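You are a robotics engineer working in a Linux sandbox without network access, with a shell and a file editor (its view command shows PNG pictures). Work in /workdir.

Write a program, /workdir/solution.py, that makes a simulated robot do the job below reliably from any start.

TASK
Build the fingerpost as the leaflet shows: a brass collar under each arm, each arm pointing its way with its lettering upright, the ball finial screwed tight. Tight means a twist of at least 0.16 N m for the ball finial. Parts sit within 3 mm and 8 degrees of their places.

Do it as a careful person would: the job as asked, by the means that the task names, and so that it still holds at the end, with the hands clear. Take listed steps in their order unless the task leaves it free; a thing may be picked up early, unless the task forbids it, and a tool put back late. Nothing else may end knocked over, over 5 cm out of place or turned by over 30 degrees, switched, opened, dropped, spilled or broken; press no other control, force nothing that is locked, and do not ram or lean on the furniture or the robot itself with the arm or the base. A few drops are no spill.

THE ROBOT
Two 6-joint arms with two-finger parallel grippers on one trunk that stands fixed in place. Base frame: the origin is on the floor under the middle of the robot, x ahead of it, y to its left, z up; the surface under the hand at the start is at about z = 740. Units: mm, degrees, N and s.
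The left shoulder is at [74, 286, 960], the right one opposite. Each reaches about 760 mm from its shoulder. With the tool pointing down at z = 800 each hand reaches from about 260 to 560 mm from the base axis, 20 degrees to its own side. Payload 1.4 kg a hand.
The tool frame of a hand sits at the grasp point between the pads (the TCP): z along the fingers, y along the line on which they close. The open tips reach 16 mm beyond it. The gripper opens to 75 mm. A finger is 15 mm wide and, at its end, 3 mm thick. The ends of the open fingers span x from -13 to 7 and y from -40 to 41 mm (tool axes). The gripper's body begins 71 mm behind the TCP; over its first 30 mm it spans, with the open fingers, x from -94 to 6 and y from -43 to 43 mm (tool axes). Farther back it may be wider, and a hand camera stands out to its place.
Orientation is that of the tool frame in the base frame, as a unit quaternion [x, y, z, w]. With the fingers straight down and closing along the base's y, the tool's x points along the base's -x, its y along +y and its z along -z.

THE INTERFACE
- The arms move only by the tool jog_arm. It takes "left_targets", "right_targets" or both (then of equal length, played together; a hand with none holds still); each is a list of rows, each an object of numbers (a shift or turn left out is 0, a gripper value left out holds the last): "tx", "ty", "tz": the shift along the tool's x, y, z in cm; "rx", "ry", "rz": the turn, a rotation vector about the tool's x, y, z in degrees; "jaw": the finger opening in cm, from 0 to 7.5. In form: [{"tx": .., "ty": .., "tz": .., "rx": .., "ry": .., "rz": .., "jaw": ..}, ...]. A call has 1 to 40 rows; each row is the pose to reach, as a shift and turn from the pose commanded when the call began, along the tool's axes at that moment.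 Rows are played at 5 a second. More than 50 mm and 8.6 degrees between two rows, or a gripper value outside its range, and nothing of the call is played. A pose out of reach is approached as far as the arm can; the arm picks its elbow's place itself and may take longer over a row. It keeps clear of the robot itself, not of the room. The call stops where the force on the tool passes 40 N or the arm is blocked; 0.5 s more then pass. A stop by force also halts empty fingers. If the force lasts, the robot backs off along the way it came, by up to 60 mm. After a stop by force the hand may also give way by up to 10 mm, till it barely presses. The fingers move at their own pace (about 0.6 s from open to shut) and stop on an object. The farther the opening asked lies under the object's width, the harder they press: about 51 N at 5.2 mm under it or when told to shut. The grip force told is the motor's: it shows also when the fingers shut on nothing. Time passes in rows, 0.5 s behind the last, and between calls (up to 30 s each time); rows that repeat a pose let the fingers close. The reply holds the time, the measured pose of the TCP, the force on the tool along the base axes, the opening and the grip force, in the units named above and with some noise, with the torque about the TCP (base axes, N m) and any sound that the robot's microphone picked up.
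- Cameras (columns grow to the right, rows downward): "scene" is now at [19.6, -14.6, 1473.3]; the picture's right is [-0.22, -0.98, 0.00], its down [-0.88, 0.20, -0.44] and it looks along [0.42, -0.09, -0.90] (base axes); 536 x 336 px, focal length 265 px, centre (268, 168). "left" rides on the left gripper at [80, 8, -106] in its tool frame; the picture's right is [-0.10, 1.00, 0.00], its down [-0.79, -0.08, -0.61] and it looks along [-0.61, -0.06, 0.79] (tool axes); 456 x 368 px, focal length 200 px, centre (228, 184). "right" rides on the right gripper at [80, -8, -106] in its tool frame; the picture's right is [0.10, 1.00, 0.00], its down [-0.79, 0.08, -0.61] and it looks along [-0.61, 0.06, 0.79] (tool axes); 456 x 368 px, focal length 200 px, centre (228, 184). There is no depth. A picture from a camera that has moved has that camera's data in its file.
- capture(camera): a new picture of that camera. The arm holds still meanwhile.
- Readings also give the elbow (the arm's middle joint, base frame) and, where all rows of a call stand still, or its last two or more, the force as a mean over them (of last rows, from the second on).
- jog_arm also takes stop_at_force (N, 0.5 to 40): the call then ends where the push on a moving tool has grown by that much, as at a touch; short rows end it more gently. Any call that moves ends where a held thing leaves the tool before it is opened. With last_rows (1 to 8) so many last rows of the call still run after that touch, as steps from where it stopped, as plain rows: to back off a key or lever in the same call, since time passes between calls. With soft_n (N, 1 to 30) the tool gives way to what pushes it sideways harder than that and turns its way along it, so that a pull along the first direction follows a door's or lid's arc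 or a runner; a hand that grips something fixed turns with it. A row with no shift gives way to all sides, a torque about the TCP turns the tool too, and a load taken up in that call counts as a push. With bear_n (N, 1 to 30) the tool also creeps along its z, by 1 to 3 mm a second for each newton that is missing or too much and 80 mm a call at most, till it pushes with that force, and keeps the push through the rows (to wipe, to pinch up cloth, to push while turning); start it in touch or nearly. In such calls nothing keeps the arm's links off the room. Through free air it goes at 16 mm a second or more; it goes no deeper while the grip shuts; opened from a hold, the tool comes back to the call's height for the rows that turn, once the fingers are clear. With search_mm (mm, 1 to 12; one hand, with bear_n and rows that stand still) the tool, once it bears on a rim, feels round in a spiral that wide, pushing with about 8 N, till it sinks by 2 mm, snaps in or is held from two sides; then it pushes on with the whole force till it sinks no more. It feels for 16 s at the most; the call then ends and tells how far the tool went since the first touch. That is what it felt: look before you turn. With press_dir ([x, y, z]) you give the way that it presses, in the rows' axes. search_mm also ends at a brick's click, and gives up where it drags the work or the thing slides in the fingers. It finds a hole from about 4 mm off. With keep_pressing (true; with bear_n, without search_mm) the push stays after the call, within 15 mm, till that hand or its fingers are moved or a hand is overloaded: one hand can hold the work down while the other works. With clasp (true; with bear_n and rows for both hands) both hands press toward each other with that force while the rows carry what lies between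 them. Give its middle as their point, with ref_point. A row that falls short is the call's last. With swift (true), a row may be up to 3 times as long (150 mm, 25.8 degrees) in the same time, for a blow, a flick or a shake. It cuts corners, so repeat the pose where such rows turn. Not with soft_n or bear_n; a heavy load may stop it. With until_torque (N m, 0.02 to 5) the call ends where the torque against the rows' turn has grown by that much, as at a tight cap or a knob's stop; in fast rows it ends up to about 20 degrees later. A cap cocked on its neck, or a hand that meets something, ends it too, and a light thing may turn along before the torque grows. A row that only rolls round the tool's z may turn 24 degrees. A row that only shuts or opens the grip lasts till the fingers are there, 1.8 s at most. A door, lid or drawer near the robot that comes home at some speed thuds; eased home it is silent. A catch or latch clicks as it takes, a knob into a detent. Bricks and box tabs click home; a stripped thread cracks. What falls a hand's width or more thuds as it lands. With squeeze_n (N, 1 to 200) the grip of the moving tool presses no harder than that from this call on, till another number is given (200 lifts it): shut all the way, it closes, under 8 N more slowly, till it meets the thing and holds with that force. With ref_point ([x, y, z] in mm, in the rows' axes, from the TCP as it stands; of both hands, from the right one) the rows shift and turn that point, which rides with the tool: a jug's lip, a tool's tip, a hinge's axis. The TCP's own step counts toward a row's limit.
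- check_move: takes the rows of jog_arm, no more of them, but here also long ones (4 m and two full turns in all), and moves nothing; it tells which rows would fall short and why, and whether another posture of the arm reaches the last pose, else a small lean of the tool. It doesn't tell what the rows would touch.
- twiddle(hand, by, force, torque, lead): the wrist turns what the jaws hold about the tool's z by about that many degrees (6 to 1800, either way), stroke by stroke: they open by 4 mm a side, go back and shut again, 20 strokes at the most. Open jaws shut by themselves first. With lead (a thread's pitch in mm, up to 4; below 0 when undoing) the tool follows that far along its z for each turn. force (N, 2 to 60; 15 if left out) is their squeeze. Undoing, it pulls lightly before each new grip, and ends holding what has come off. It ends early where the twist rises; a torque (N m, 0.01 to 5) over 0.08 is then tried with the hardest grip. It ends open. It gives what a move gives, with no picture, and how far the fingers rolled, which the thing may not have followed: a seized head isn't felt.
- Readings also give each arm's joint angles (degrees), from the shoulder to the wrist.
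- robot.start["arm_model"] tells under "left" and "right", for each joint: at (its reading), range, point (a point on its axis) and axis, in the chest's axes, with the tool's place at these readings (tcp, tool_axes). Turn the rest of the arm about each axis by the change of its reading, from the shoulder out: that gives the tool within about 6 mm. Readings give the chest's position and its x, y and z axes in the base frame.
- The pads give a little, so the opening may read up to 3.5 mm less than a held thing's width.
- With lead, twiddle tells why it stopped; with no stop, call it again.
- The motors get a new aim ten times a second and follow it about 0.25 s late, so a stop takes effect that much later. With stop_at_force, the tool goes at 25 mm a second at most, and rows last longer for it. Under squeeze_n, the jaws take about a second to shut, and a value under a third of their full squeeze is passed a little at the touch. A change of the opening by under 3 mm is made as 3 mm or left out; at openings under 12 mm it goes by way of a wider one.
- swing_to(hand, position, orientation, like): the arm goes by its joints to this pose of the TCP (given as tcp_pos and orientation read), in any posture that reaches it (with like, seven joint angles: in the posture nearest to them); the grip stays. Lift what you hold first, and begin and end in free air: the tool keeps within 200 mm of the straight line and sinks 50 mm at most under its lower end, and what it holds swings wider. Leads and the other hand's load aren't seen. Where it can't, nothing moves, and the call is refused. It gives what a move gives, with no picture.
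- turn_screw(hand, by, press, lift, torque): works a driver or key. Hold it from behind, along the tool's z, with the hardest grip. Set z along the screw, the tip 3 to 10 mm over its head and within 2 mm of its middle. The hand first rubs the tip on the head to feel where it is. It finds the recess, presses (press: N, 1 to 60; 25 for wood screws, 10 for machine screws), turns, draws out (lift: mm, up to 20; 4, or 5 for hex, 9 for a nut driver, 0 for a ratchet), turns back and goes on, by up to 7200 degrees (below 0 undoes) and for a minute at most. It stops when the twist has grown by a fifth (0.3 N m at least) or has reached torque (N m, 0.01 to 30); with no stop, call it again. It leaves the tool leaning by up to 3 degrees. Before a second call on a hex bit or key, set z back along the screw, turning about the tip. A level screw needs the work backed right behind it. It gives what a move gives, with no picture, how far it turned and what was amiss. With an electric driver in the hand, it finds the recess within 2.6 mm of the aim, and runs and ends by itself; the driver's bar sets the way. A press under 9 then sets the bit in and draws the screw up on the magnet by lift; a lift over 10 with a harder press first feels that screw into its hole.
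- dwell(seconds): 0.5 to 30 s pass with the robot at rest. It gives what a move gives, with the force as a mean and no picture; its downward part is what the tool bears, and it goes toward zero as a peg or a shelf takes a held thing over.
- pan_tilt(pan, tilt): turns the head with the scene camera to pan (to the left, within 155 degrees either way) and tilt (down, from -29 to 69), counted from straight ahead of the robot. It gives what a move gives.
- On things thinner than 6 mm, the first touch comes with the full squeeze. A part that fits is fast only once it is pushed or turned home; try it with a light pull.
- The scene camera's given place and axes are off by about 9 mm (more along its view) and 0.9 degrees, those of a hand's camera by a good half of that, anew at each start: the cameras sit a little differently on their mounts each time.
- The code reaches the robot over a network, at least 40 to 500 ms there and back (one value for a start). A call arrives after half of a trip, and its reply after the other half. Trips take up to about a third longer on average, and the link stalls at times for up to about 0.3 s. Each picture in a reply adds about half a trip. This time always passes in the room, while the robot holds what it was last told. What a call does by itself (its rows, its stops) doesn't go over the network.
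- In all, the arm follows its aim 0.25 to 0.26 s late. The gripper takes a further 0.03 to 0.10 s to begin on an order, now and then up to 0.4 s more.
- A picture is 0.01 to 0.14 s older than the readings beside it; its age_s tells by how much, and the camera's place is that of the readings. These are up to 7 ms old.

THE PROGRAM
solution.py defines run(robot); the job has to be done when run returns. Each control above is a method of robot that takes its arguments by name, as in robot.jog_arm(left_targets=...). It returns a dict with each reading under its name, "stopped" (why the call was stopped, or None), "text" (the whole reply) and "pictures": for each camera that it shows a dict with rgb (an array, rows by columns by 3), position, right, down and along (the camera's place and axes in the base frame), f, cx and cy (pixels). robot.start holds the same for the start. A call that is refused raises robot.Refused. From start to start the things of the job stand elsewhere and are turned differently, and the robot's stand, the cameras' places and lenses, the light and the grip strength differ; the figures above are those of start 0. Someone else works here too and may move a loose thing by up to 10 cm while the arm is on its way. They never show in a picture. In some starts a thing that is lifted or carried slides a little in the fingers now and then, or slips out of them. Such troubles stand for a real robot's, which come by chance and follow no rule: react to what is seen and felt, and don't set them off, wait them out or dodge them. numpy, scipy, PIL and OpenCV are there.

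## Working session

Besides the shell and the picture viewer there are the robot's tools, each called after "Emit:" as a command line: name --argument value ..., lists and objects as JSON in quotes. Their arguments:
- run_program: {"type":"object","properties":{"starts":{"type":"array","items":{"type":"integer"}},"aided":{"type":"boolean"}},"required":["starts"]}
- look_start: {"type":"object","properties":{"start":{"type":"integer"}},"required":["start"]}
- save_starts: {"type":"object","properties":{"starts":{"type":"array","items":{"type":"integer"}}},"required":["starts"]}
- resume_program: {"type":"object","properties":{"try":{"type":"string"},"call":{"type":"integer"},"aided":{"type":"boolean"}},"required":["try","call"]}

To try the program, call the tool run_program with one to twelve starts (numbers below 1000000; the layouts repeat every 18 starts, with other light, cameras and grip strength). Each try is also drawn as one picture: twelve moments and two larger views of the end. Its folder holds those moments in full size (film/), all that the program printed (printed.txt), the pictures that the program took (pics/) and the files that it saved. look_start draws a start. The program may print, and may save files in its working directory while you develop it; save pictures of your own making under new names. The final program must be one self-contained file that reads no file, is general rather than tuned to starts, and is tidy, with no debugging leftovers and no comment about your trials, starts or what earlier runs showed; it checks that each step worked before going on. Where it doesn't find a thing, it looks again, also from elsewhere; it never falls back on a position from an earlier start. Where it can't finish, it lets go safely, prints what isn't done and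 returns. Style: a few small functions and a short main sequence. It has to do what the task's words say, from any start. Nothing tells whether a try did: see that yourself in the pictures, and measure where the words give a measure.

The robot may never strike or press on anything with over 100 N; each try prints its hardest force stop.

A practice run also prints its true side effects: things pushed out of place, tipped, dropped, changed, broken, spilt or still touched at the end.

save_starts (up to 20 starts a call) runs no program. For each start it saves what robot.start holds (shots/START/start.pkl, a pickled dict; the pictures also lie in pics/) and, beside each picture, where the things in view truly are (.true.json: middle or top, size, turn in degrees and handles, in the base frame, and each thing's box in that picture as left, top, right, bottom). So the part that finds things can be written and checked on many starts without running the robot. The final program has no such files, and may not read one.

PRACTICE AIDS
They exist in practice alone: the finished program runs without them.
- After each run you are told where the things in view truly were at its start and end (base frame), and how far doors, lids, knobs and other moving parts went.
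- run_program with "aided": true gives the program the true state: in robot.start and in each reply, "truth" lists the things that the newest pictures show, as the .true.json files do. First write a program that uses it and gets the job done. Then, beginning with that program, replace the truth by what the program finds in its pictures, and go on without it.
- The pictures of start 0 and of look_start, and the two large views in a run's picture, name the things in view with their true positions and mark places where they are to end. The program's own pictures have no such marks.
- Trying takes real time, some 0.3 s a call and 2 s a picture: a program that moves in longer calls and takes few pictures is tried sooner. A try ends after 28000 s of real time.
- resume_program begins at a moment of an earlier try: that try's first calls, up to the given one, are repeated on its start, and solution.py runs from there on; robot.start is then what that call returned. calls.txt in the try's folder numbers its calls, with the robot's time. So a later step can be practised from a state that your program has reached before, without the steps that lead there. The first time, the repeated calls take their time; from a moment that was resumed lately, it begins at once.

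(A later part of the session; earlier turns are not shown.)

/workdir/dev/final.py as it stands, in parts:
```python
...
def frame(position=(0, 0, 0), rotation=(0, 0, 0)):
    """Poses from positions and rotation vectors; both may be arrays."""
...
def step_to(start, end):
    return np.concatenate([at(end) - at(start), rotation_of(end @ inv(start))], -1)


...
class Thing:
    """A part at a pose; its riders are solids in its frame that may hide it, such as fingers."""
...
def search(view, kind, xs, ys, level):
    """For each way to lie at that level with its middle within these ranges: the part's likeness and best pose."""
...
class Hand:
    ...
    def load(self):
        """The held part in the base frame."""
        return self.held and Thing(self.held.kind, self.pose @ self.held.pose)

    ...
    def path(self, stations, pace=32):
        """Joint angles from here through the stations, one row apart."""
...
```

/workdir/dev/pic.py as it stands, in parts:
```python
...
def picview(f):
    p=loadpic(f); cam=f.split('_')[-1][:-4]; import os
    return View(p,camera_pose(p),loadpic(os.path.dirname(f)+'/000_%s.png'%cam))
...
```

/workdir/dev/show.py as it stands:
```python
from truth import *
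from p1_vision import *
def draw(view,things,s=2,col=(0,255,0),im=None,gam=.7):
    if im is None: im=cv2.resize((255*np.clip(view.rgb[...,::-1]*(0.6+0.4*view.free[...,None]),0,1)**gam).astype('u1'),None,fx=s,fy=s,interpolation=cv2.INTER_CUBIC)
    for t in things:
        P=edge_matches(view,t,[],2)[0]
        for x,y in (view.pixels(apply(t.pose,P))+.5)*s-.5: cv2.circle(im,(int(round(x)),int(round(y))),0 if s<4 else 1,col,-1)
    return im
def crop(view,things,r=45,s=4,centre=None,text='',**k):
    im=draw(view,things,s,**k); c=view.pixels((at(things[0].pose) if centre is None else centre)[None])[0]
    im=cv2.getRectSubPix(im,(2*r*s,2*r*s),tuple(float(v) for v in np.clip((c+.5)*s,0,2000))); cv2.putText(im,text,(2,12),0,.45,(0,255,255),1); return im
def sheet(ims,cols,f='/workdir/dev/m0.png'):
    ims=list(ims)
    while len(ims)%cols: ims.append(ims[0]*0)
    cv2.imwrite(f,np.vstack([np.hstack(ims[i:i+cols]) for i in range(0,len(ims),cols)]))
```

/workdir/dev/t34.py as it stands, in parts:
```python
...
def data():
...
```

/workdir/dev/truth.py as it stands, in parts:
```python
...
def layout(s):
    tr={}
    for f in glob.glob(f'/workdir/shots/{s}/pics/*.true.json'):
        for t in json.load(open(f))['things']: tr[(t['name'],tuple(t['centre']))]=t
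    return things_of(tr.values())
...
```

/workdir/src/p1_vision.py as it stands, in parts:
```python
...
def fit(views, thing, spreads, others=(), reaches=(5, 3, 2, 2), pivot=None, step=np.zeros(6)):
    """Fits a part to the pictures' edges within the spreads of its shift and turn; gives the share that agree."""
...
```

```bash
cd /workdir; cat src/p2_hand.py src/p4_calibrate.py; cat dev/t34.py; cat t34.py 2>/dev/null
```

```text
from p1_vision import *
# ---------------------------------------------------------------- one arm with its hand

FOREARM_SPHERES = np.array([(0.2 * z, 0, z, 42) for z in np.linspace(-240, 0, 7)])
WRIST_SPHERES = np.array([(-72, 0, 0, 40), (-60, 0, -35, 38), (-25, 0, -74, 42), (0, 0, -37, 38)])
CEILING = 1180  # nothing is carried higher
LEVERS = np.array([8, 8, 6, 4, 3, 2.5])  # about how far the hand goes for a degree of each joint
# What the readings leave out: six joint offsets, the shoulder's shift and turn, the camera's shift and turn.
USUAL_ERROR = np.array([0, 1.4, -0.2, 0, 0, 0, 0, 0, 1.7, 0, -1.1, 0, 0, 0, 0, 0, 0, 0])
ERROR_SPREAD = np.array([0.5, 0.2, 0.3, 2, 1.3, 2.6, 2, 1, 1.4, 0.12, 0.2, 0.2, 3.3, 3.3, 5.5, 0.3, 0.3, 0.3])


def camera_pose(picture):
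    axes = np.transpose([picture['right'], picture['down'], picture['along']])
    return frame(picture['position'], Rotation.from_matrix(axes).as_rotvec(degrees=True))


def arm_gaps(links, things, above=0):
    """The room round the forearm and the wrist, over a level above the table."""
    return np.min([clearance(links[2], FOREARM_SPHERES, things), clearance(links[3], WRIST_SPHERES, things),
                   headroom(links[3], WRIST_SPHERES) - above], 0)


class Hand:
    """An arm, moved in true poses: its readings are corrected by the calibration in `error`."""

    def __init__(self, robot, name):
        self.robot, self.name = robot, name
        self.note(robot.start)
        self.side = 1 if name == 'left' else -1
        self.shoulder = frame((60, 300 * self.side, 960))
        self.correct(np.zeros(18))
        self.calibrated = False
        self.mount = inv(self.read_pose) @ camera_pose(robot.start['pictures'][name])
        self.held = None  # a Thing, posed in the tool frame
        self.source = None  # where it was taken from
        self.release = None  # while the fingers are round a part: the opening that lets it go

    def correct(self, unusual):
        """Takes on errors beyond the usual ones; the joints' offsets leave the tool in place at a middle posture."""
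        middle = np.array([-8 * self.side, 30, 85, 65, 0, -8 * self.side])
        before, after = at(link_poses(self.shoulder, np.array([middle, middle + unusual[:6]]))[-1])
        self.error = USUAL_ERROR + unusual
        self.true_shoulder = frame(before - after) @ nudged(self.shoulder, self.error[6:12])

    def note(self, reply):
        position, orientation, self.opening, self.moment = (
            np.array(reply[f'{self.name}_{key}']) for key in ('tcp_pos', 'orientation', 'gripper_width', 'moment'))
        self.force = np.array(reply[f'{self.name}_contact_force'])  # dev
        self.read_pose = frame(position, Rotation.from_quat(orientation).as_rotvec(degrees=True))

    @property
    def joints(self):
        return joints_for(self.shoulder, self.read_pose)

    @property
    def pose(self):
        return self.links(self.joints)[-1]

    @property
    def load(self):
        """The held part in the base frame."""
        return self.held and Thing(self.held.kind, self.pose @ self.held.pose)

    def holding_at(self, pose):
        """The tool's pose that brings the held part to this pose."""
        return pose @ inv(self.held.pose)

    def links(self, joints):
        return link_poses(self.true_shoulder, joints + self.error[:6])

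    def joints_for(self, poses):
        return joints_for(self.true_shoulder, poses) - self.error[:6]

    def camera(self, joints):
        return self.links(joints)[-1] @ self.mount @ frame(self.error[12:15], self.error[15:])

    def look(self):
        """A picture of the hand's camera, with the hand's own pixels covered."""
        picture = self.robot.capture(camera=self.name)['pictures'][self.name]
        self.read_pose = camera_pose(picture) @ inv(self.mount)
        view = View(picture, self.camera(self.joints), self.robot.start['pictures'][self.name])
        view.cover(fingers(self.opening) + [BODY], self.pose, 3 if self.calibrated else 16)
        return view

    def strain(self, poses):
        """A cost for being near the joints' limits; infinite out of reach."""
        joints = self.joints_for(poses)
        slack = np.minimum(joints - LOWEST, HIGHEST - joints)
        return np.where(slack.min(-1) > 4, 3 * np.exp(-np.maximum(slack, 0) / 8).sum(-1), np.inf)

    def gaps(self, joints, things, above=0):
        """The room round the arm, the hand and its load at these joint angles, over a level above the table."""
        links, spheres = self.links(joints), hand_spheres(self.opening)
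        if self.held:
            spheres = np.vstack([spheres, part_spheres(self.held.kind, self.held.pose)])
        return np.min([clearance(links[5], spheres, things), headroom(links[5], spheres) - above,
                       arm_gaps(links, things, above), CEILING - at(links[5])[..., 2]], 0)

    def jog(self, rows, **options):
        try:
            reply = self.robot.jog_arm(**{self.name + '_targets': rows}, **options)
        except self.robot.Refused as refusal:
            raise Trouble(refusal) from None
        self.note(reply)
        if reply['stopped']:
            raise Trouble(reply['stopped'])
        return reply['text']

    def jaw(self, opening, squeeze=200):
        self.jog([{'jaw': min(opening, 75) / 10}], squeeze_n=squeeze)

    def rows(self, path):
        """Joint angles as rows, counted from the measured pose, which undoes the sag."""
        local = inv(self.read_pose) @ link_poses(self.shoulder, path)[-1]
        return [dict(zip(('tx', 'ty', 'tz', 'rx', 'ry', 'rz'), row))
                for row in np.c_[at(local) / 10, rotation_of(local)].tolist()]

    def play(self, path):
        text = self.jog(self.rows(path))
        if 'out of reach' in text and norm((self.joints - path[-1]) * LEVERS) > 25:
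            raise FallsShort(f'the {self.name} arm falls short')

    def path(self, stations, pace=32):
        """Joint angles from here through the stations, one row apart."""
        path = [self.joints]
        for station in stations:
            poses = link_poses(self.shoulder, np.linspace(path[-1], station, 9))[-1]
            steps = step_to(poses[:-1], poses[1:])
            rows = 8 * max(norm(steps[:, :3], axis=1).max() / pace, norm(steps[:, 3:], axis=1).max() / 6.5)
            path += list(np.linspace(path[-1], station, int(rows) + 2)[1:])
        return np.array(path[1:])

    def follow(self, path):
        for piece in np.array_split(path, 1 + len(path) // 24):
            self.play(piece)

    def trace(self, poses):
        """Goes through poses that lie close together, in one call."""
        self.play(self.path(self.joints_for(poses)))

    def move(self, pose, pace=12):
        """A straight move."""
        step = step_to(self.pose, pose)
        shares = np.linspace(0, 1, int(norm(step[:3]) / pace) + 2)[1:]
        self.follow(self.path(self.joints_for(nudged(self.pose, np.outer(shares, step)))))

    def settle(self, pose, within=1.0, tries=5):
        for _ in range(tries):
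            step = step_to(self.pose, pose)
            if norm(step[:3]) < within and norm(step[3:]) < within:
                break
            self.move(pose)

    def route(self, end, things, margin):
        """Stations on a free way to the joint angles `end`, or None: two trees grow toward each other."""
        ends = np.array([self.joints, end])
        spare = self.gaps(ends, things, margin)

        def reach(start, aim):
            way = np.linspace(start, aim, int(norm((aim - start) * LEVERS) / 12) + 2)
            wanted = (spare + norm((way[:, None] - ends) * LEVERS, axis=2) / 12).min(1)
            blocked = self.gaps(way, things, margin) < np.minimum(wanted - 2, margin)
            return way[max(blocked.argmax() - 2, 0)] if blocked.any() else aim

        trees, aim = ([[ends[0]]], [[end]]), end
        for attempt in range(250):
            for tree in trees[::(-1) ** attempt]:
                branch = min(tree, key=lambda branch: norm((branch[-1] - aim) * LEVERS))
                aim = reach(branch[-1], aim)
                tree.append(branch + [aim])
            if np.array_equal(trees[0][-1][-1], trees[1][-1][-1]):
                break
            aim = ends[0] + RANDOM.random() * (end - ends[0]) + RANDOM.normal(0, 8 + attempt / 6, 6)
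            aim = np.clip(aim, LOWEST + 8, HIGHEST - 8)
        else:
            return None
        ahead, stations = trees[0][-1][1:] + trees[1][-1][-2::-1], [ends[0]]
        while ahead:
            skip = next((i for i in range(len(ahead) - 1, 0, -1) if reach(stations[-1], ahead[i]) is ahead[i]), 0)
            stations, ahead = stations + [ahead[skip]], ahead[skip + 1:]
        dbg('    route', margin, attempt, len(stations) - 1, spare) if attempt else 0  # dev
        return stations[1:]

    def travel(self, pose, things):
        """Goes to a pose through free air."""
        for margin in (25, 19, 14, 9):
            stations = self.route(self.joints_for(pose), things, margin)
            if stations:
                with suppress(FallsShort):
                    return self.follow(self.path(stations))
        raise Trouble(f'no free way for the {self.name} arm')
from p3_bench import *
# ---------------------------------------------------------------- calibration

def fingertips(views):
    """The pixels of the open fingers' tips: the highest that stay dark while the hand moves."""
    shades = np.percentile([view.rgb.mean(2) / np.median(view.rgb[:130]) for view in views], 80, axis=0)
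    tips = []
    for left in (130, 228):
        patch = shades[120:200, left:left + 100]
        dark = patch < (np.percentile(patch, 4) + np.median(patch[:25])) / 2
        _, labels, stats, _ = cv2.connectedComponentsWithStats(np.uint8(dark))
        rows, columns = np.nonzero(labels == 1 + stats[1:, cv2.CC_STAT_AREA].argmax())
        tips.append((left + columns[rows == rows.min()].mean(), 120 + rows.min()))
    return np.array(tips)


def solve_errors(hand, sightings, foot, spread):
    """Finds the readings' errors and the foot's place from (joints, view, foot as seen); tells if they agree."""
    joints, views, seen = zip(*sightings)
    start, tips, values = foot.pose, fingertips(views), np.zeros(24)
    spreads = np.append(ERROR_SPREAD, [spread, spread, 0.01, 0.01, 0.01, spread / 4])

    def misfits(values):
        hand.correct(values[:18])
        foot.pose = nudged(start, values[18:])
        for view, pose in zip(views, hand.camera(np.array(joints))):
            view.pose = pose
        fixed = views[0].pixels(apply(hand.links(joints[0])[-1], grid([6.5], (-39, 39), [15])))
        return np.append(edge_misfits(views, matches, foot.pose), fixed - tips)

    first_matches = [edge_matches(view, part, (), 3) for view, part in zip(views, seen)]
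    matches = first_matches
    for scales in ((30, 15, 8, 4, 2), (2, 1.5), (1.5, 1.5)):
        worth = np.concatenate([match[3] * 12 / (len(match[3]) + 40) for match in matches] + [[2] * 4])
        values = solve(misfits, worth, values, spreads, scales)
        misfits(values)
        matches = [edge_matches(view, foot, (), 3) for view in views]
    worst = max(np.median(abs(edge_misfits([view], [match], foot.pose))) for view, match in zip(views, first_matches))
    dbg('calibrated', hand.name, 'worst %.2f' % worst, 'chi %.1f' % norm(values / spreads), hand.error, error=foot)  # dev
    return worst < 2.5 and norm(values / spreads) < 6.5


def varied(joints, count):
    """The indices of postures that differ much from each other, in the order of the wrist's roll."""
    chosen = [RANDOM.integers(len(joints))]
    while len(chosen) < count:
        chosen.append(norm((joints[:, None] - joints[chosen]) * (2, 1, 1, 1, 1, 0.7), axis=2).min(1).argmax())
    return sorted(set(chosen), key=lambda index: joints[index, 5])


def calibrate(bench, hand, foot, spread):
    """Looks at the foot from many postures to learn where the hand and its camera truly are."""
    sightings = []
    bench.park(bench.other(hand))
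    poses, _ = bench.vantages(hand, foot.middle, leaning(HEADINGS, range(-10, 61, 10)),
                              [(30, 0, 120), (60, 0, 110), (50, 0, 180), (70, 0, 240)], bench.things(hand))
    joints = hand.joints_for(poses)
    easy = (joints[:, 2] > 38) & (hand.strain(poses) < 0.3) & (abs(joints[:, 5]) < 85)
    if easy.sum() < 8:
        raise Trouble('no places to look at the foot from')
    for index in varied(joints[easy], 8):
        hand.travel(poses[easy][index], bench.things(hand))
        view = hand.look()
        guesses = nudged(foot.pose, RANDOM.normal(0, 1, (1500, 6)) * [20, 20, 8, 0, 0, 4])
        seen = Thing('foot', likeliest(view, 'foot', guesses, np.array([5, 5, 5, 1.5, 1.5, 2]))[1])
        share = fit([view], seen, [10, 10, 10, 5, 5, 5], reaches=(6, 4, 3, 2, 2))
        dbg('cal', hand.joints, round(share, 2), step_to(foot.pose, seen.pose))  # dev
        if share > 0.5:
            sightings.append((hand.joints, view, seen))
    save('cal', views=[s[1] for s in sightings], joints=[s[0] for s in sightings], seen=[s[2] for s in sightings], mount=hand.mount, foot=foot)  # dev
    hand.calibrated = len(sightings) > 4 and solve_errors(hand, sightings, foot, spread)
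    if not hand.calibrated:
        hand.correct(np.zeros(18))
        raise Trouble('the pictures of the foot do not agree')
    plates = sum(likeness(view, 'foot', foot.pose @ twins('foot')) for _, view, _ in sightings)
    foot.pose = foot.pose @ twins('foot')[np.argmax(plates)]


def get_bearings(bench):
    """Calibrates both hands and the head on the foot, and finds all the parts."""
    bench.fixed = []
    bench.survey()
    foot = bench.loose[0]
    for hand, spread in zip(bench.hands, (15, 2)):
        calibrate(bench, hand, foot, spread)
    bench.head_error += at(foot.pose) - at(bench.spot(bench.overview(), 'foot').pose)
    dbg('head error', bench.head_error)  # dev
    if norm(bench.head_error) > 50:
        bench.head_error = np.zeros(3)
        raise Trouble('the foot has moved')
    bench.fixed = []
    bench.survey()
from pic import *
import os,time,p1_vision,p3_bench
from p3_bench import Bench
def data():
    f='ov.pkl'
    if os.path.exists(f): return pickle.load(open(f,'rb'))
    D=[]
    for d in sorted(glob.glob('/workdir/runs/03[5689]_start*')+glob.glob('/workdir/runs/041_start*')):
        s=int(d.split('start')[1]); fs=[x for x in sorted(glob.glob(d+'/pics/*_scene.png')) if '/000_' not in x]
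        if not fs or int(fs[0].split('/')[-1][:3])>8: continue
        if any(x[0]==s for x in D): continue
        v=picview(fs[0]); L=layout(s%18)
        sc,pose=search(v,'foot',(180,900),(-620,620),TABLE)[0]
        e=at([t for t in L if t.kind=='foot'][0].pose)-at(pose)
        D.append((s,fs[0],e))
    pickle.dump(D,open(f,'wb')); return D
class B(Bench):
    def __init__(s,f,e): s.f,s.e=f,e; s.fixed,s.loose,s.built,s.shunned,s.misses=[],[],[],[],[]
    def overview(s):
        v=picview(s.f); v.pose=frame(s.e)@v.pose
        for l in s.fixed[:1]: v.cover(SHAPES['leaflet'],l.pose,2)
        return v
import builtins
if __name__=='__main__':
  part=int(sys.argv[1]); tot=0;n=0
  for s,f,e in data()[part::2]:
    S=[]; builtins.dbg=lambda *a,**k:S.append(a)
    b=B(f,e); t0=time.time(); p3_bench.LOOSE[:]=p3_bench.LOOSE[:12]+["collar"]; b.survey(); L=layout(s%18); o=[]
    for t,a in zip(b.loose,S[3:]):
        c=[u for u in L if u.kind==t.kind]
        d=min([norm(u.middle-t.middle) for u in c] or [0]); d=0 if s%18==6 and norm(t.middle[:2]-(573,-226))<20 else d
        if t.kind in('collar','finial') or d>20: o.append('%s %.2f%s'%(t.kind[:3],a[2],' MISS(%d,%d)'%tuple(t.middle[:2]) if d>20 else '')); tot+=d>20
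    print(s,'%.0fs'%(time.time()-t0),' | '.join(o),flush=True)
  print('misses',tot)
```

```bash
cd /workdir/dev; cat t41.py; cat pic.py | head -80; grep -n "spot leaflet" ../runs/043_start*/log.txt
```

```text
from pic import *
import builtins; builtins.dbg=lambda *a,**k:0
from p7_main import *
for d in sorted(glob.glob('/workdir/runs/04[13]_start*')):
    run=d.split('/')[-1]; o=[]
    T=[t for f in glob.glob(d+'/d/00*.pkl')+glob.glob(d+'/d/01*.pkl') for t in load(f)['truth'] if t.kind=='leaflet']
    if not T: print(run,'no truth'); continue
    for tag in (13,9,2):
        try: b=cpload(run,tag)
        except: continue
        l=b.fixed[0]; o.append(step_to(T[0].pose,l.pose)[[0,1,5]].round())
    print(run,at(T[0].pose).round(),round(float(yaw_of(T[0].pose[:3,0]))),*o)
from show import *
from p2_hand import camera_pose
def loadpic(f):
    j=json.load(open(f.replace('.png','.json'))); j=dict(j); j['rgb']=cv2.imread(f)[...,::-1].copy(); return j
def picview(f):
    p=loadpic(f); cam=f.split('_')[-1][:-4]; import os
    return View(p,camera_pose(p),loadpic(os.path.dirname(f)+'/000_%s.png'%cam))
def unview(d):
    v=View.__new__(View); v.__dict__.update(d); v.rgb=np.float32(v.rgb); v.free=np.float32(v.free); v.tints=tints(v.rgb)-v.neutral; v.shades={}; return v
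def load(f):
    d=pickle.load(open(f,'rb'))
    def big(v):
        if isinstance(v,list): return [big(w) for w in v]
        if isinstance(v,dict) and 'rgb' in v: return unview(v)
        if isinstance(v,tuple) and len(v)==2 and isinstance(v[0],str): return Thing(*v)
        return v
    return {k:big(v) for k,v in d.items()}
def cpload(run,tag):
    import p3_bench
    b,st,off,n=pickle.load(open('/workdir/runs/%s/cp_%s.pkl'%(run,tag),'rb')); b.start=st; b.off=off; return b
def calview(b,f,opening=75):
    p=loadpic(f); h=b.hands[int('left' in f)]; h.read_pose=camera_pose(p)@inv(h.mount)
    v=View(p,h.camera(h.joints),b.start['pictures'][h.name]); v.cover(fingers(opening)+[BODY],h.pose,3); return v
def captures(run):
    R='/workdir/runs/%s/'%run
    n=[int(l.split()[0]) for l in open(R+'calls.txt') if 'capture' in l]
    f=sorted((x for x in glob.glob(R+'pics/*.png') if '/000_' not in x),key=lambda x:int(x.split('/')[-1].split('_')[0]))
    return dict(zip(n,f)),len(n),len(f)
../runs/043_start118/log.txt:1:   4    6s spot leaflet 0.37 [727.8  75.5 740. ] 
../runs/043_start118/log.txt:37:  45  100s spot leaflet 0.26 [170.2 578.5 740. ] 
../runs/043_start120/log.txt:1:   4    7s spot leaflet 0.34 [738.  143.9 740. ] 
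../runs/043_start120/log.txt:37:  44   78s spot leaflet 0.35 [740.4 164.8 740. ] 
../runs/043_start122/log.txt:1:   4    8s spot leaflet 0.48 [775.8  48.7 740. ] 
../runs/043_start122/log.txt:37:  43   88s spot leaflet 0.48 [768.4  47.2 740. ] 
../runs/043_start124/log.txt:1:   4    8s spot leaflet 0.39 [617.4 193.4 740. ] 
../runs/043_start124/log.txt:37:  44   77s spot leaflet 0.39 [621.5 193.3 740. ] 
../runs/043_start125/log.txt:1:   4    8s spot leaflet 0.38 [726. -86. 740.] 
../runs/043_start125/log.txt:37:  43   74s spot leaflet 0.38 [735.5 -98.9 740. ] 
../runs/043_start126/log.txt:1:   4    9s spot leaflet 0.44 [ 618.2 -101.5  740. ] 
../runs/043_start126/log.txt:41:  25   73s spot leaflet 0.44 [ 618.8 -101.8  740. ] 
../runs/043_start126/log.txt:77:  65  163s spot leaflet 0.45 [615.8 -89.1 740. ] 
../runs/043_start127/log.txt:1:   4    8s spot leaflet 0.4 [612.1 118.1 740. ] 
../runs/043_start127/log.txt:37:  44   87s spot leaflet 0.4 [605.1 127.9 740. ] 
../runs/043_start128/log.txt:1:   4    8s spot leaflet 0.54 [ 621.6 -206.8  740. ] 
../runs/043_start128/log.txt:37:  44   79s spot leaflet 0.54 [ 616.4 -200.   740. ] 
../runs/043_start129/log.txt:1:   4    7s spot leaflet 0.38 [ 742.3 -167.6  740. ] 
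../runs/043_start129/log.txt:37:  45   84s spot leaflet 0.39 [ 749.6 -165.6  740. ] 
../runs/043_start130/log.txt:1:   4    7s spot leaflet 0.41 [662.5 -51.4 740. ] 
../runs/043_start130/log.txt:37:  45   92s spot leaflet 0.49 [710.  -52.1 740. ] 
../runs/043_start136/log.txt:1:   4    7s spot leaflet 0.41 [714.   94.1 740. ] 
../runs/043_start136/log.txt:37:  45   86s spot leaflet 0.4 [717.8  88.  740. ] 
../runs/043_start138/log.txt:1:   4    6s spot leaflet 0.54 [728.3 173.5 740. ] 
../runs/043_start138/log.txt:37:  44   79s spot leaflet 0.54 [732.5 162.1 740. ] 
```

```bash
cd /workdir/dev; ls ../runs/043_start118/pics | grep scene | head; ls ../runs/043_start124/pics | grep scene | head -5; python - <<'E'
import cv2,glob,numpy as np
fs=[sorted(glob.glob('/workdir/runs/043_start%d/pics/*_scene.png'%s))[2] for s in (118,124,130,120)]
im=[cv2.resize(cv2.imread(f),None,fx=1.5,fy=1.5) for f in fs]
cv2.imwrite('m0.png',np.vstack([np.hstack(im[:2]),np.hstack(im[2:])]))
print(fs)
E
```

```text
000_scene.json
000_scene.png
005_scene.json
005_scene.png
056_scene.json
056_scene.png
058_scene.json
058_scene.png
461_scene.json
461_scene.png
000_scene.json
000_scene.png
005_scene.json
005_scene.png
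052_scene.json
['/workdir/runs/043_start118/pics/056_scene.png', '/workdir/runs/043_start124/pics/052_scene.png', '/workdir/runs/043_start130/pics/055_scene.png', '/workdir/runs/043_start120/pics/052_scene.png']
```

View /workdir/dev/m0.png

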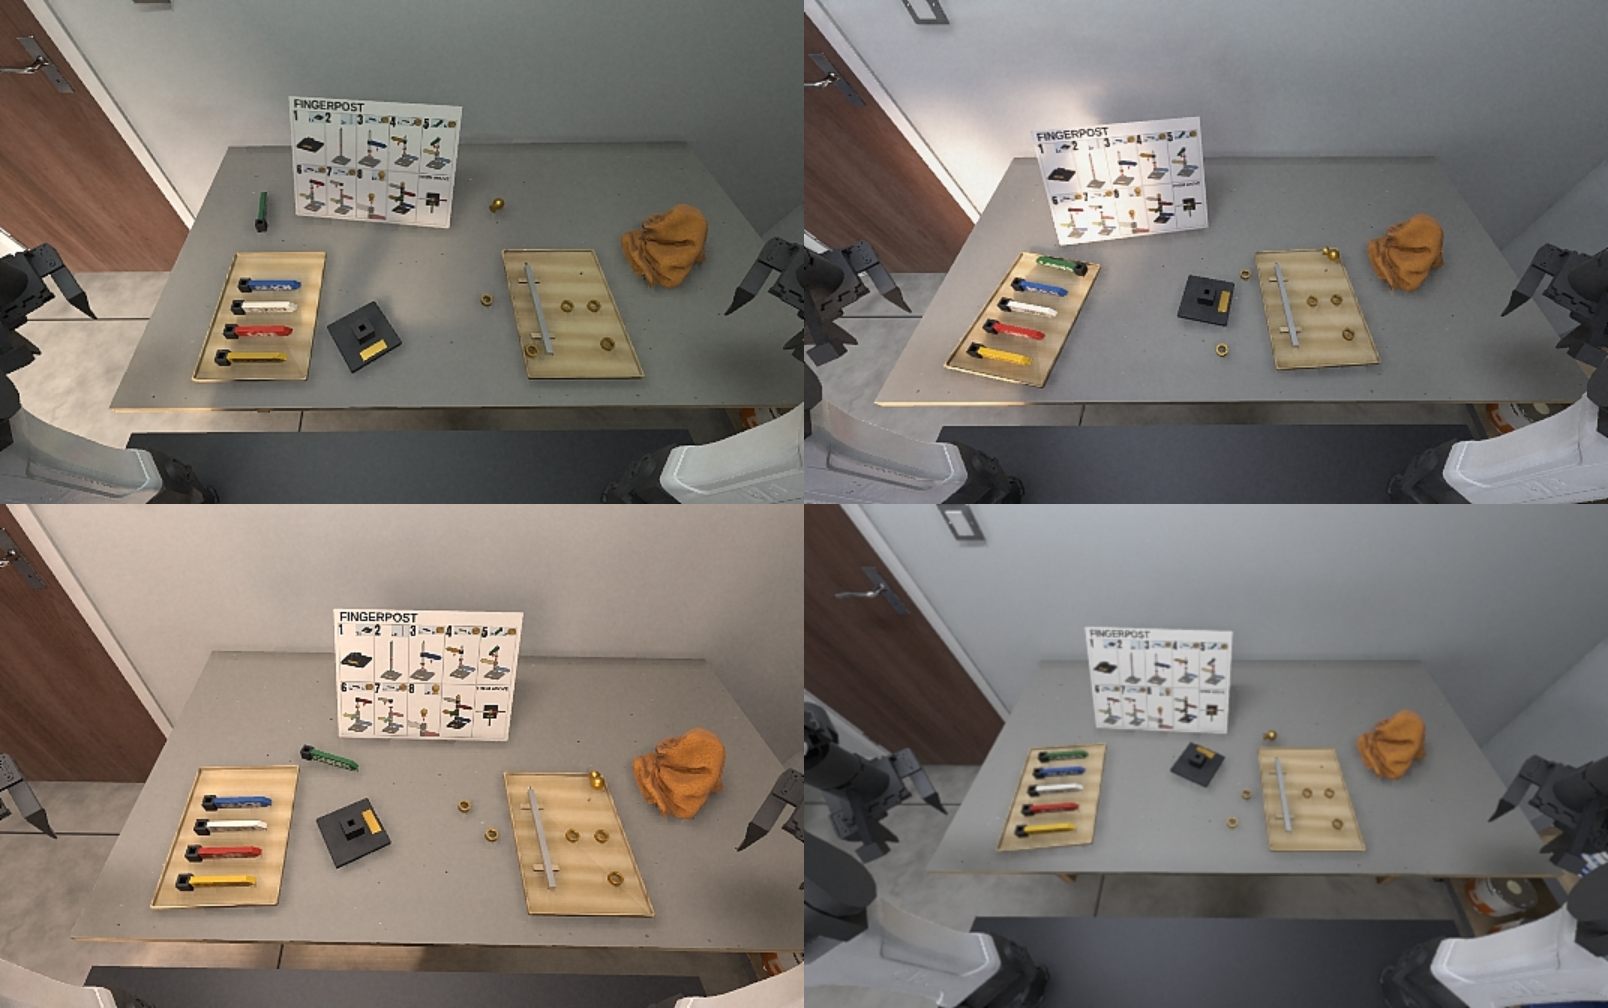

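```bash
cd /workdir/dev; grep -n "def layout" -A22 show.py; cat > t42.py <<'E'
from t34 import *
builtins.dbg=lambda *a,**k:0
def data2():
    f='ov2.pkl'
    if os.path.exists(f): return pickle.load(open(f,'rb'))
    D=list(data())
    for d in sorted(glob.glob('/workdir/runs/043_start*')):
        s=int(d.split('start')[1]); fs=[x for x in sorted(glob.glob(d+'/pics/*_scene.png')) if '/000_' not in x]
        v=picview(fs[0]); L=layout(s%18)
        sc,pose=search(v,'foot',(180,900),(-620,620),TABLE)[0]
        D.append((s,fs[0],at([t for t in L if t.kind=='foot'][0].pose)-at(pose)))
    pickle.dump(D,open(f,'wb')); return D
if __name__=='__main__':
  for s,f,e in data2()[int(sys.argv[1])::2]:
    L=[t for t in layout(s%18) if t.kind=='leaflet']
    o=[]
    for rep in range(2):
        v=picview(f); v.pose=frame(e)@v.pose
        t0=time.time()
        sc,pose=search(v,'leaflet',(550,950),(-400,400),TABLE)[0]
        t=Thing('leaflet',pose); sh=fit([v],t,[30,30,0.1,0.1,0.1,6],reaches=(8,5,3,2))
        o.append('%.2f %s -> %.2f %s'%(sc,step_to(L[0].pose,pose)[[0,1,5]].round(),sh,step_to(L[0].pose,t.pose)[[0,1,5]].round()))
    print(s,' | '.join(o),'%.1fs'%(time.time()-t0),flush=True)
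E
export OMP_NUM_THREADS=1; python -c "import t42; print(len(t42.data2()))"; (python t42.py 0 > o0.txt 2>&1 & python t42.py 1 > o1.txt 2>&1; wait); cat o0.txt o1.txt
```

```text
54
1 0.42 [ -2. -12.   7.] -> 0.78 [5. 1. 1.] | 0.42 [ -3. -13.   7.] -> 0.78 [5. 1. 1.] 0.3s
Traceback (most recent call last):
  File "/workdir/dev/t42.py", line 22, in <module>
    o.append('%.2f %s -> %.2f %s'%(sc,step_to(L[0].pose,pose)[[0,1,5]].round(),sh,step_to(L[0].pose,t.pose)[[0,1,5]].round()))
                                              ~^^^
IndexError: list index out of range
Traceback (most recent call last):
  File "/workdir/dev/t42.py", line 22, in <module>
    o.append('%.2f %s -> %.2f %s'%(sc,step_to(L[0].pose,pose)[[0,1,5]].round(),sh,step_to(L[0].pose,t.pose)[[0,1,5]].round()))
                                              ~^^^
IndexError: list index out of range
```

```bash
cd /workdir/dev; grep -n "def layout" -B1 -A14 *.py | head -40; python - <<'E'
from t42 import *
for s in range(18): print(s,[ (at(t.pose).round().tolist()) for t in layout(s) if t.kind=='leaflet'])
E
```

```text
truth.py-15-def things_of(ts): return [x for x in map(thing_of,ts) if x]
truth.py:16:def layout(s):
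truth.py-17-    tr={}
truth.py-18-    for f in glob.glob(f'/workdir/shots/{s}/pics/*.true.json'):
truth.py-19-        for t in json.load(open(f))['things']: tr[(t['name'],tuple(t['centre']))]=t
truth.py-20-    return things_of(tr.values())
truth.py-21-Thing.riders=()
truth.py-22-if __name__=='__main__':
truth.py-23-  for s in range(18):
truth.py-24-    L=layout(s); g=lambda k:[t for t in L if t.kind==k]
truth.py-25-    f=lambda t,ax:'(%d,%d,%d)'%(*at(t.pose)[:2],yaw_of(t.pose[:3,ax]*(1 if ax==0 else -1)))
truth.py-26-    print(s,'foot',*[f(t,0) for t in g('foot')],'green',*[f(t,0) for t in g('green')],'fin',*[f(t,2) for t in g('finial')],'leaf',*[f(t,0) for t in g('leaflet')],'trays',*[f(t,0) for t in g('tray')],'collars',*sorted(['(%d,%d)'%tuple(at(t.pose)[:2]) for t in g('collar') if at(t.pose)[2]<748]))
0 [[605.0, -88.0, 740.0]]
1 [[602.0, 138.0, 740.0]]
2 [[625.0, -196.0, 740.0]]
3 []
4 []
5 []
6 []
7 []
8 []
9 []
10 []
11 []
12 []
13 []
14 []
15 []
16 []
17 []
```

```bash
cd /workdir/dev; export OMP_NUM_THREADS=1; python - <<'E'
from t42 import *
T={}
for d in sorted(glob.glob('/workdir/runs/0[34]*_start*')):
    s=int(d.split('start')[1])%18
    if s in T: continue
    for f in sorted(glob.glob(d+'/d/0[01]*.pkl')):
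        try: c=[t for t in load(f)['truth'] if t.kind=='leaflet']
        except Exception as e: break
        if c: T[s]=c[0].pose; break
for s in range(3): T[s]=[t for t in layout(s) if t.kind=='leaflet'][0].pose
print({s:at(p).round().tolist() for s,p in sorted(T.items())}); pickle.dump(T,open('leaf.pkl','wb'))
E
sed -i "s/L=\[t for t in layout(s%18) if t.kind=='leaflet'\]/T=pickle.load(open('leaf.pkl','rb')); L=[Thing('leaflet',T.get(s%18,frame((700,0,740))))]/" t42.py
(python t42.py 0 > o0.txt 2>&1 & python t42.py 1 > o1.txt 2>&1; wait); cat o0.txt o1.txt
```

```text
{0: [605.0, -88.0, 740.0], 1: [602.0, 138.0, 740.0], 2: [625.0, -196.0, 740.0], 3: [733.0, -164.0, 740.0], 4: [700.0, -57.0, 740.0], 5: [648.0, 125.0, 740.0], 6: [736.0, -77.0, 740.0], 7: [696.0, 23.0, 740.0], 8: [666.0, 0.0, 740.0], 9: [725.0, 59.0, 740.0], 10: [704.0, 93.0, 740.0], 11: [734.0, 43.0, 740.0], 12: [719.0, 161.0, 740.0], 13: [751.0, 125.0, 740.0], 14: [758.0, 42.0, 740.0], 15: [662.0, 145.0, 740.0], 16: [673.0, 197.0, 740.0], 17: [722.0, -98.0, 740.0]}
1 0.42 [ -2. -12.   7.] -> 0.78 [5. 1. 1.] | 0.42 [ -3. -13.   7.] -> 0.78 [5. 1. 1.] 0.3s
11 0.45 [ 6. -0. -1.] -> 0.78 [ 6. -1. -1.] | 0.45 [ 6.  1. -1.] -> 0.78 [ 6. -1. -1.] 0.3s
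2 0.54 [14.  8.  2.] -> 0.83 [5. 7. 1.] | 0.54 [14.  7.  2.] -> 0.83 [5. 7. 1.] 0.3s
6 0.43 [10.  5. -1.] -> 0.89 [ 2. -0.  0.] | 0.41 [-1.  2.  0.] -> 0.89 [ 2. -1.  0.] 0.2s
8 0.38 [15. -6.  2.] -> 0.68 [ 7. -2. -0.] | 0.38 [14. -5.  2.] -> 0.68 [ 7. -2. -0.] 0.4s
0 0.40 [ 2. -7.  3.] -> 0.63 [ 5. -4. -1.] | 0.41 [ 1. -8.  4.] -> 0.62 [ 5. -4. -1.] 0.4s
14 0.38 [18. -2.  4.] -> 0.68 [12. -1.  2.] | 0.37 [17. -3.  4.] -> 0.68 [12. -1.  2.] 0.3s
17 0.46 [0. 3. 1.] -> 0.80 [4. 4. 1.] | 0.46 [-1.  1.  1.] -> 0.80 [4. 4. 1.] 0.2s
16 0.40 [ 2. -8.  6.] -> 0.68 [ 6.  3. -0.] | 0.40 [ 0. -9.  6.] -> 0.68 [ 6.  3. -0.] 0.2s
100 0.60 [10.  4. -0.] -> 0.74 [-1.  1.  0.] | 0.57 [8. 1. 0.] -> 0.74 [-1.  1.  0.] 0.3s
102 0.49 [ 6. -3.  3.] -> 0.82 [ 1.  1. -0.] | 0.49 [ 6. -2.  2.] -> 0.82 [ 1.  1. -0.] 0.3s
104 0.49 [-5. -5.  0.] -> 0.72 [ 0. -4. -0.] | 0.50 [-3. -5.  1.] -> 0.72 [ 0. -4. -0.] 0.3s
106 0.39 [10. -5.  5.] -> 0.61 [11.  3. -0.] | 0.39 [10. -5.  5.] -> 0.63 [11.  4. -0.] 0.4s
108 0.42 [13. -3.  2.] -> 0.66 [ 5. -0. -0.] | 0.42 [13. -3.  2.] -> 0.66 [ 5. -0. -0.] 0.4s
110 0.41 [-8.  2.  1.] -> 0.77 [ 1.  0. -1.] | 0.41 [-8.  1.  1.] -> 0.77 [ 1.  0. -1.] 0.2s
112 0.40 [ 7. -8.  3.] -> 0.57 [ 9. -9. -1.] | 0.41 [ 7. -8.  3.] -> 0.59 [ 9. -9. -1.] 0.3s
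114 0.45 [-1. -4.  8.] -> 0.77 [6. 6. 1.] | 0.45 [-2. -4.  8.] -> 0.77 [6. 6. 1.] 0.3s
116 0.51 [17. -0.  2.] -> 0.56 [ 7. -1.  0.] | 0.50 [17. -1.  2.] -> 0.56 [ 7. -0.  0.] 0.3s
118 0.37 [ 13. -10.   5.] -> 0.68 [15. -5.  1.] | 0.36 [16. -7.  5.] -> 0.66 [15. -5.  1.] 0.3s
120 0.34 [20.  1.  2.] -> 0.50 [13. -5.  1.] | 0.34 [21.  0.  2.] -> 0.50 [13. -5.  1.] 0.3s
122 0.48 [ 9.  6. -1.] -> 0.79 [-1.  6. -1.] | 0.48 [ 9.  6. -1.] -> 0.79 [-1.  6. -1.] 0.3s
118 0.37 [15. -9.  6.] -> 0.65 [14. -5.  1.] | 0.38 [15. -9.  6.] -> 0.65 [14. -5.  1.] 0.3s
122 0.48 [10.  5. -1.] -> 0.79 [-1.  6. -1.] | 0.48 [10.  6. -1.] -> 0.79 [-1.  6. -1.] 0.3s
125 0.38 [11.  4.  3.] -> 0.72 [6. 4. 2.] | 0.38 [12.  3.  4.] -> 0.72 [6. 4. 2.] 0.3s
127 0.40 [ -1. -11.   7.] -> 0.65 [ 8. -2.  1.] | 0.40 [ -1. -13.   8.] -> 0.64 [ 8. -2.  1.] 0.4s
129 0.38 [ 16. -11.   3.] -> 0.68 [7. 3. 1.] | 0.38 [13. -1.  2.] -> 0.70 [7. 3. 1.] 0.3s
136 0.41 [14. -7.  5.] -> 0.63 [15. -2.  1.] | 0.40 [16. -7.  6.] -> 0.62 [15. -2.  1.] 0.4s
10 0.48 [ 6. -3.  3.] -> 0.77 [ 5. -0. -1.] | 0.48 [ 7. -5.  3.] -> 0.77 [ 5. -0. -1.] 0.3s
12 0.58 [13.  4. -1.] -> 0.75 [ 1.  1. -0.] | 0.58 [13.  3. -1.] -> 0.75 [ 1.  1. -0.] 0.3s
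4 0.43 [-2.  2.  0.] -> 0.87 [6. 2. 1.] | 0.43 [2. 2. 1.] -> 0.87 [6. 2. 1.] 0.3s
7 0.45 [21. -7.  0.] -> 0.66 [ 14. -12.   1.] | 0.45 [21. -7.  0.] -> 0.68 [ 16. -13.   2.] 0.4s
9 0.43 [11.  2.  4.] -> 0.66 [5. 3. 2.] | 0.43 [11.  3.  4.] -> 0.66 [5. 3. 2.] 0.2s
13 0.40 [ 11. -10.   4.] -> 0.50 [ 10. -12.   3.] | 0.40 [ 14. -12.   5.] -> 0.52 [ 15. -14.   4.] 0.2s
15 0.40 [13. -4.  3.] -> 0.71 [ 8. -3.  1.] | 0.40 [13. -5.  3.] -> 0.71 [ 8. -3.  1.] 0.3s
3 0.35 [ 12. -20.   5.] -> 0.67 [ 16. -12.   1.] | 0.35 [ 12. -21.   5.] -> 0.65 [13. -9.  1.] 0.2s
5 0.48 [ 3. -6. -1.] -> 0.86 [ 8. -5. -2.] | 0.48 [ 2. -5. -1.] -> 0.86 [ 8. -5. -2.] 0.2s
101 0.44 [-3. -4. -1.] -> 0.86 [ 4. -5.  0.] | 0.44 [-3. -4. -1.] -> 0.86 [ 4. -5.  0.] 0.2s
103 0.51 [ 1.  3. -1.] -> 0.78 [ 3. -1.  0.] | 0.49 [ 5. -4.  2.] -> 0.78 [ 3. -1.  0.] 0.2s
105 0.47 [18.  4. -0.] -> 0.83 [ 7. -1. -0.] | 0.47 [-3. -0. -1.] -> 0.79 [ 6. -2. -0.] 0.2s
107 0.54 [-8.  1. -1.] -> 0.82 [ 3.  1. -1.] | 0.54 [-7.  2. -1.] -> 0.82 [ 3.  1. -1.] 0.2s
109 0.40 [ 2. -6.  3.] -> 0.71 [ 3. -1.  1.] | 0.40 [ 2. -7.  4.] -> 0.72 [ 4. -1.  1.] 0.3s
111 0.42 [ -2. -12.   3.] -> 0.65 [-1. -1.  0.] | 0.42 [  1. -13.   3.] -> 0.65 [-1. -1.  0.] 0.4s
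113 0.42 [-3. -2.  1.] -> 0.79 [ 4.  5. -1.] | 0.42 [-4.  1. -0.] -> 0.78 [ 4.  5. -1.] 0.2s
115 0.30 [28.  1. -1.] -> 0.74 [15. -5. -0.] | 0.38 [15. -7.  5.] -> 0.46 [17. -8.  3.] 0.5s
117 0.49 [ 9. -2.  2.] -> 0.78 [ 2. -4.  1.] | 0.49 [ 6. -6.  4.] -> 0.78 [ 2. -4.  1.] 0.4s
119 0.46 [-5. -4. -2.] -> 0.91 [ 7. -3. -2.] | 0.46 [-4. -6. -1.] -> 0.91 [ 7. -3. -2.] 0.3s
121 0.53 [-10.   4.  -1.] -> 0.83 [-1.  5. -0.] | 0.53 [-10.   4.  -2.] -> 0.83 [-1.  5. -0.] 0.2s
123 0.49 [12.  2. -1.] -> 0.84 [ 3. -1.  0.] | 0.49 [12.  1. -0.] -> 0.84 [ 3. -1.  0.] 0.2s
120 0.35 [12. -7.  6.] -> 0.48 [14. -5.  2.] | 0.34 [20.  1.  1.] -> 0.49 [13. -5.  1.] 0.3s
124 0.39 [-55.  -5.  -0.] -> 0.32 [-48.  -5.  -1.] | 0.39 [-55.  -4.  -1.] -> 0.43 [-51.  -3.   1.] 0.4s
126 0.44 [11. -4.  1.] -> 0.73 [ 5. -3. -1.] | 0.44 [12. -4.  0.] -> 0.73 [ 5. -3. -1.] 0.2s
128 0.54 [-8. -6. -1.] -> 0.74 [-2. -3. -1.] | 0.54 [-9. -4. -1.] -> 0.74 [-2. -3. -1.] 0.4s
130 0.41 [-12.  -1.  -1.] -> 0.71 [-2.  1. -1.] | 0.41 [-13.  -2.  -1.] -> 0.71 [-2.  1. -1.] 0.4s
138 0.54 [ 8.  1. -0.] -> 0.80 [ 5.  1. -1.] | 0.54 [ 8.  1. -0.] -> 0.80 [ 5.  1. -1.] 0.2s
```

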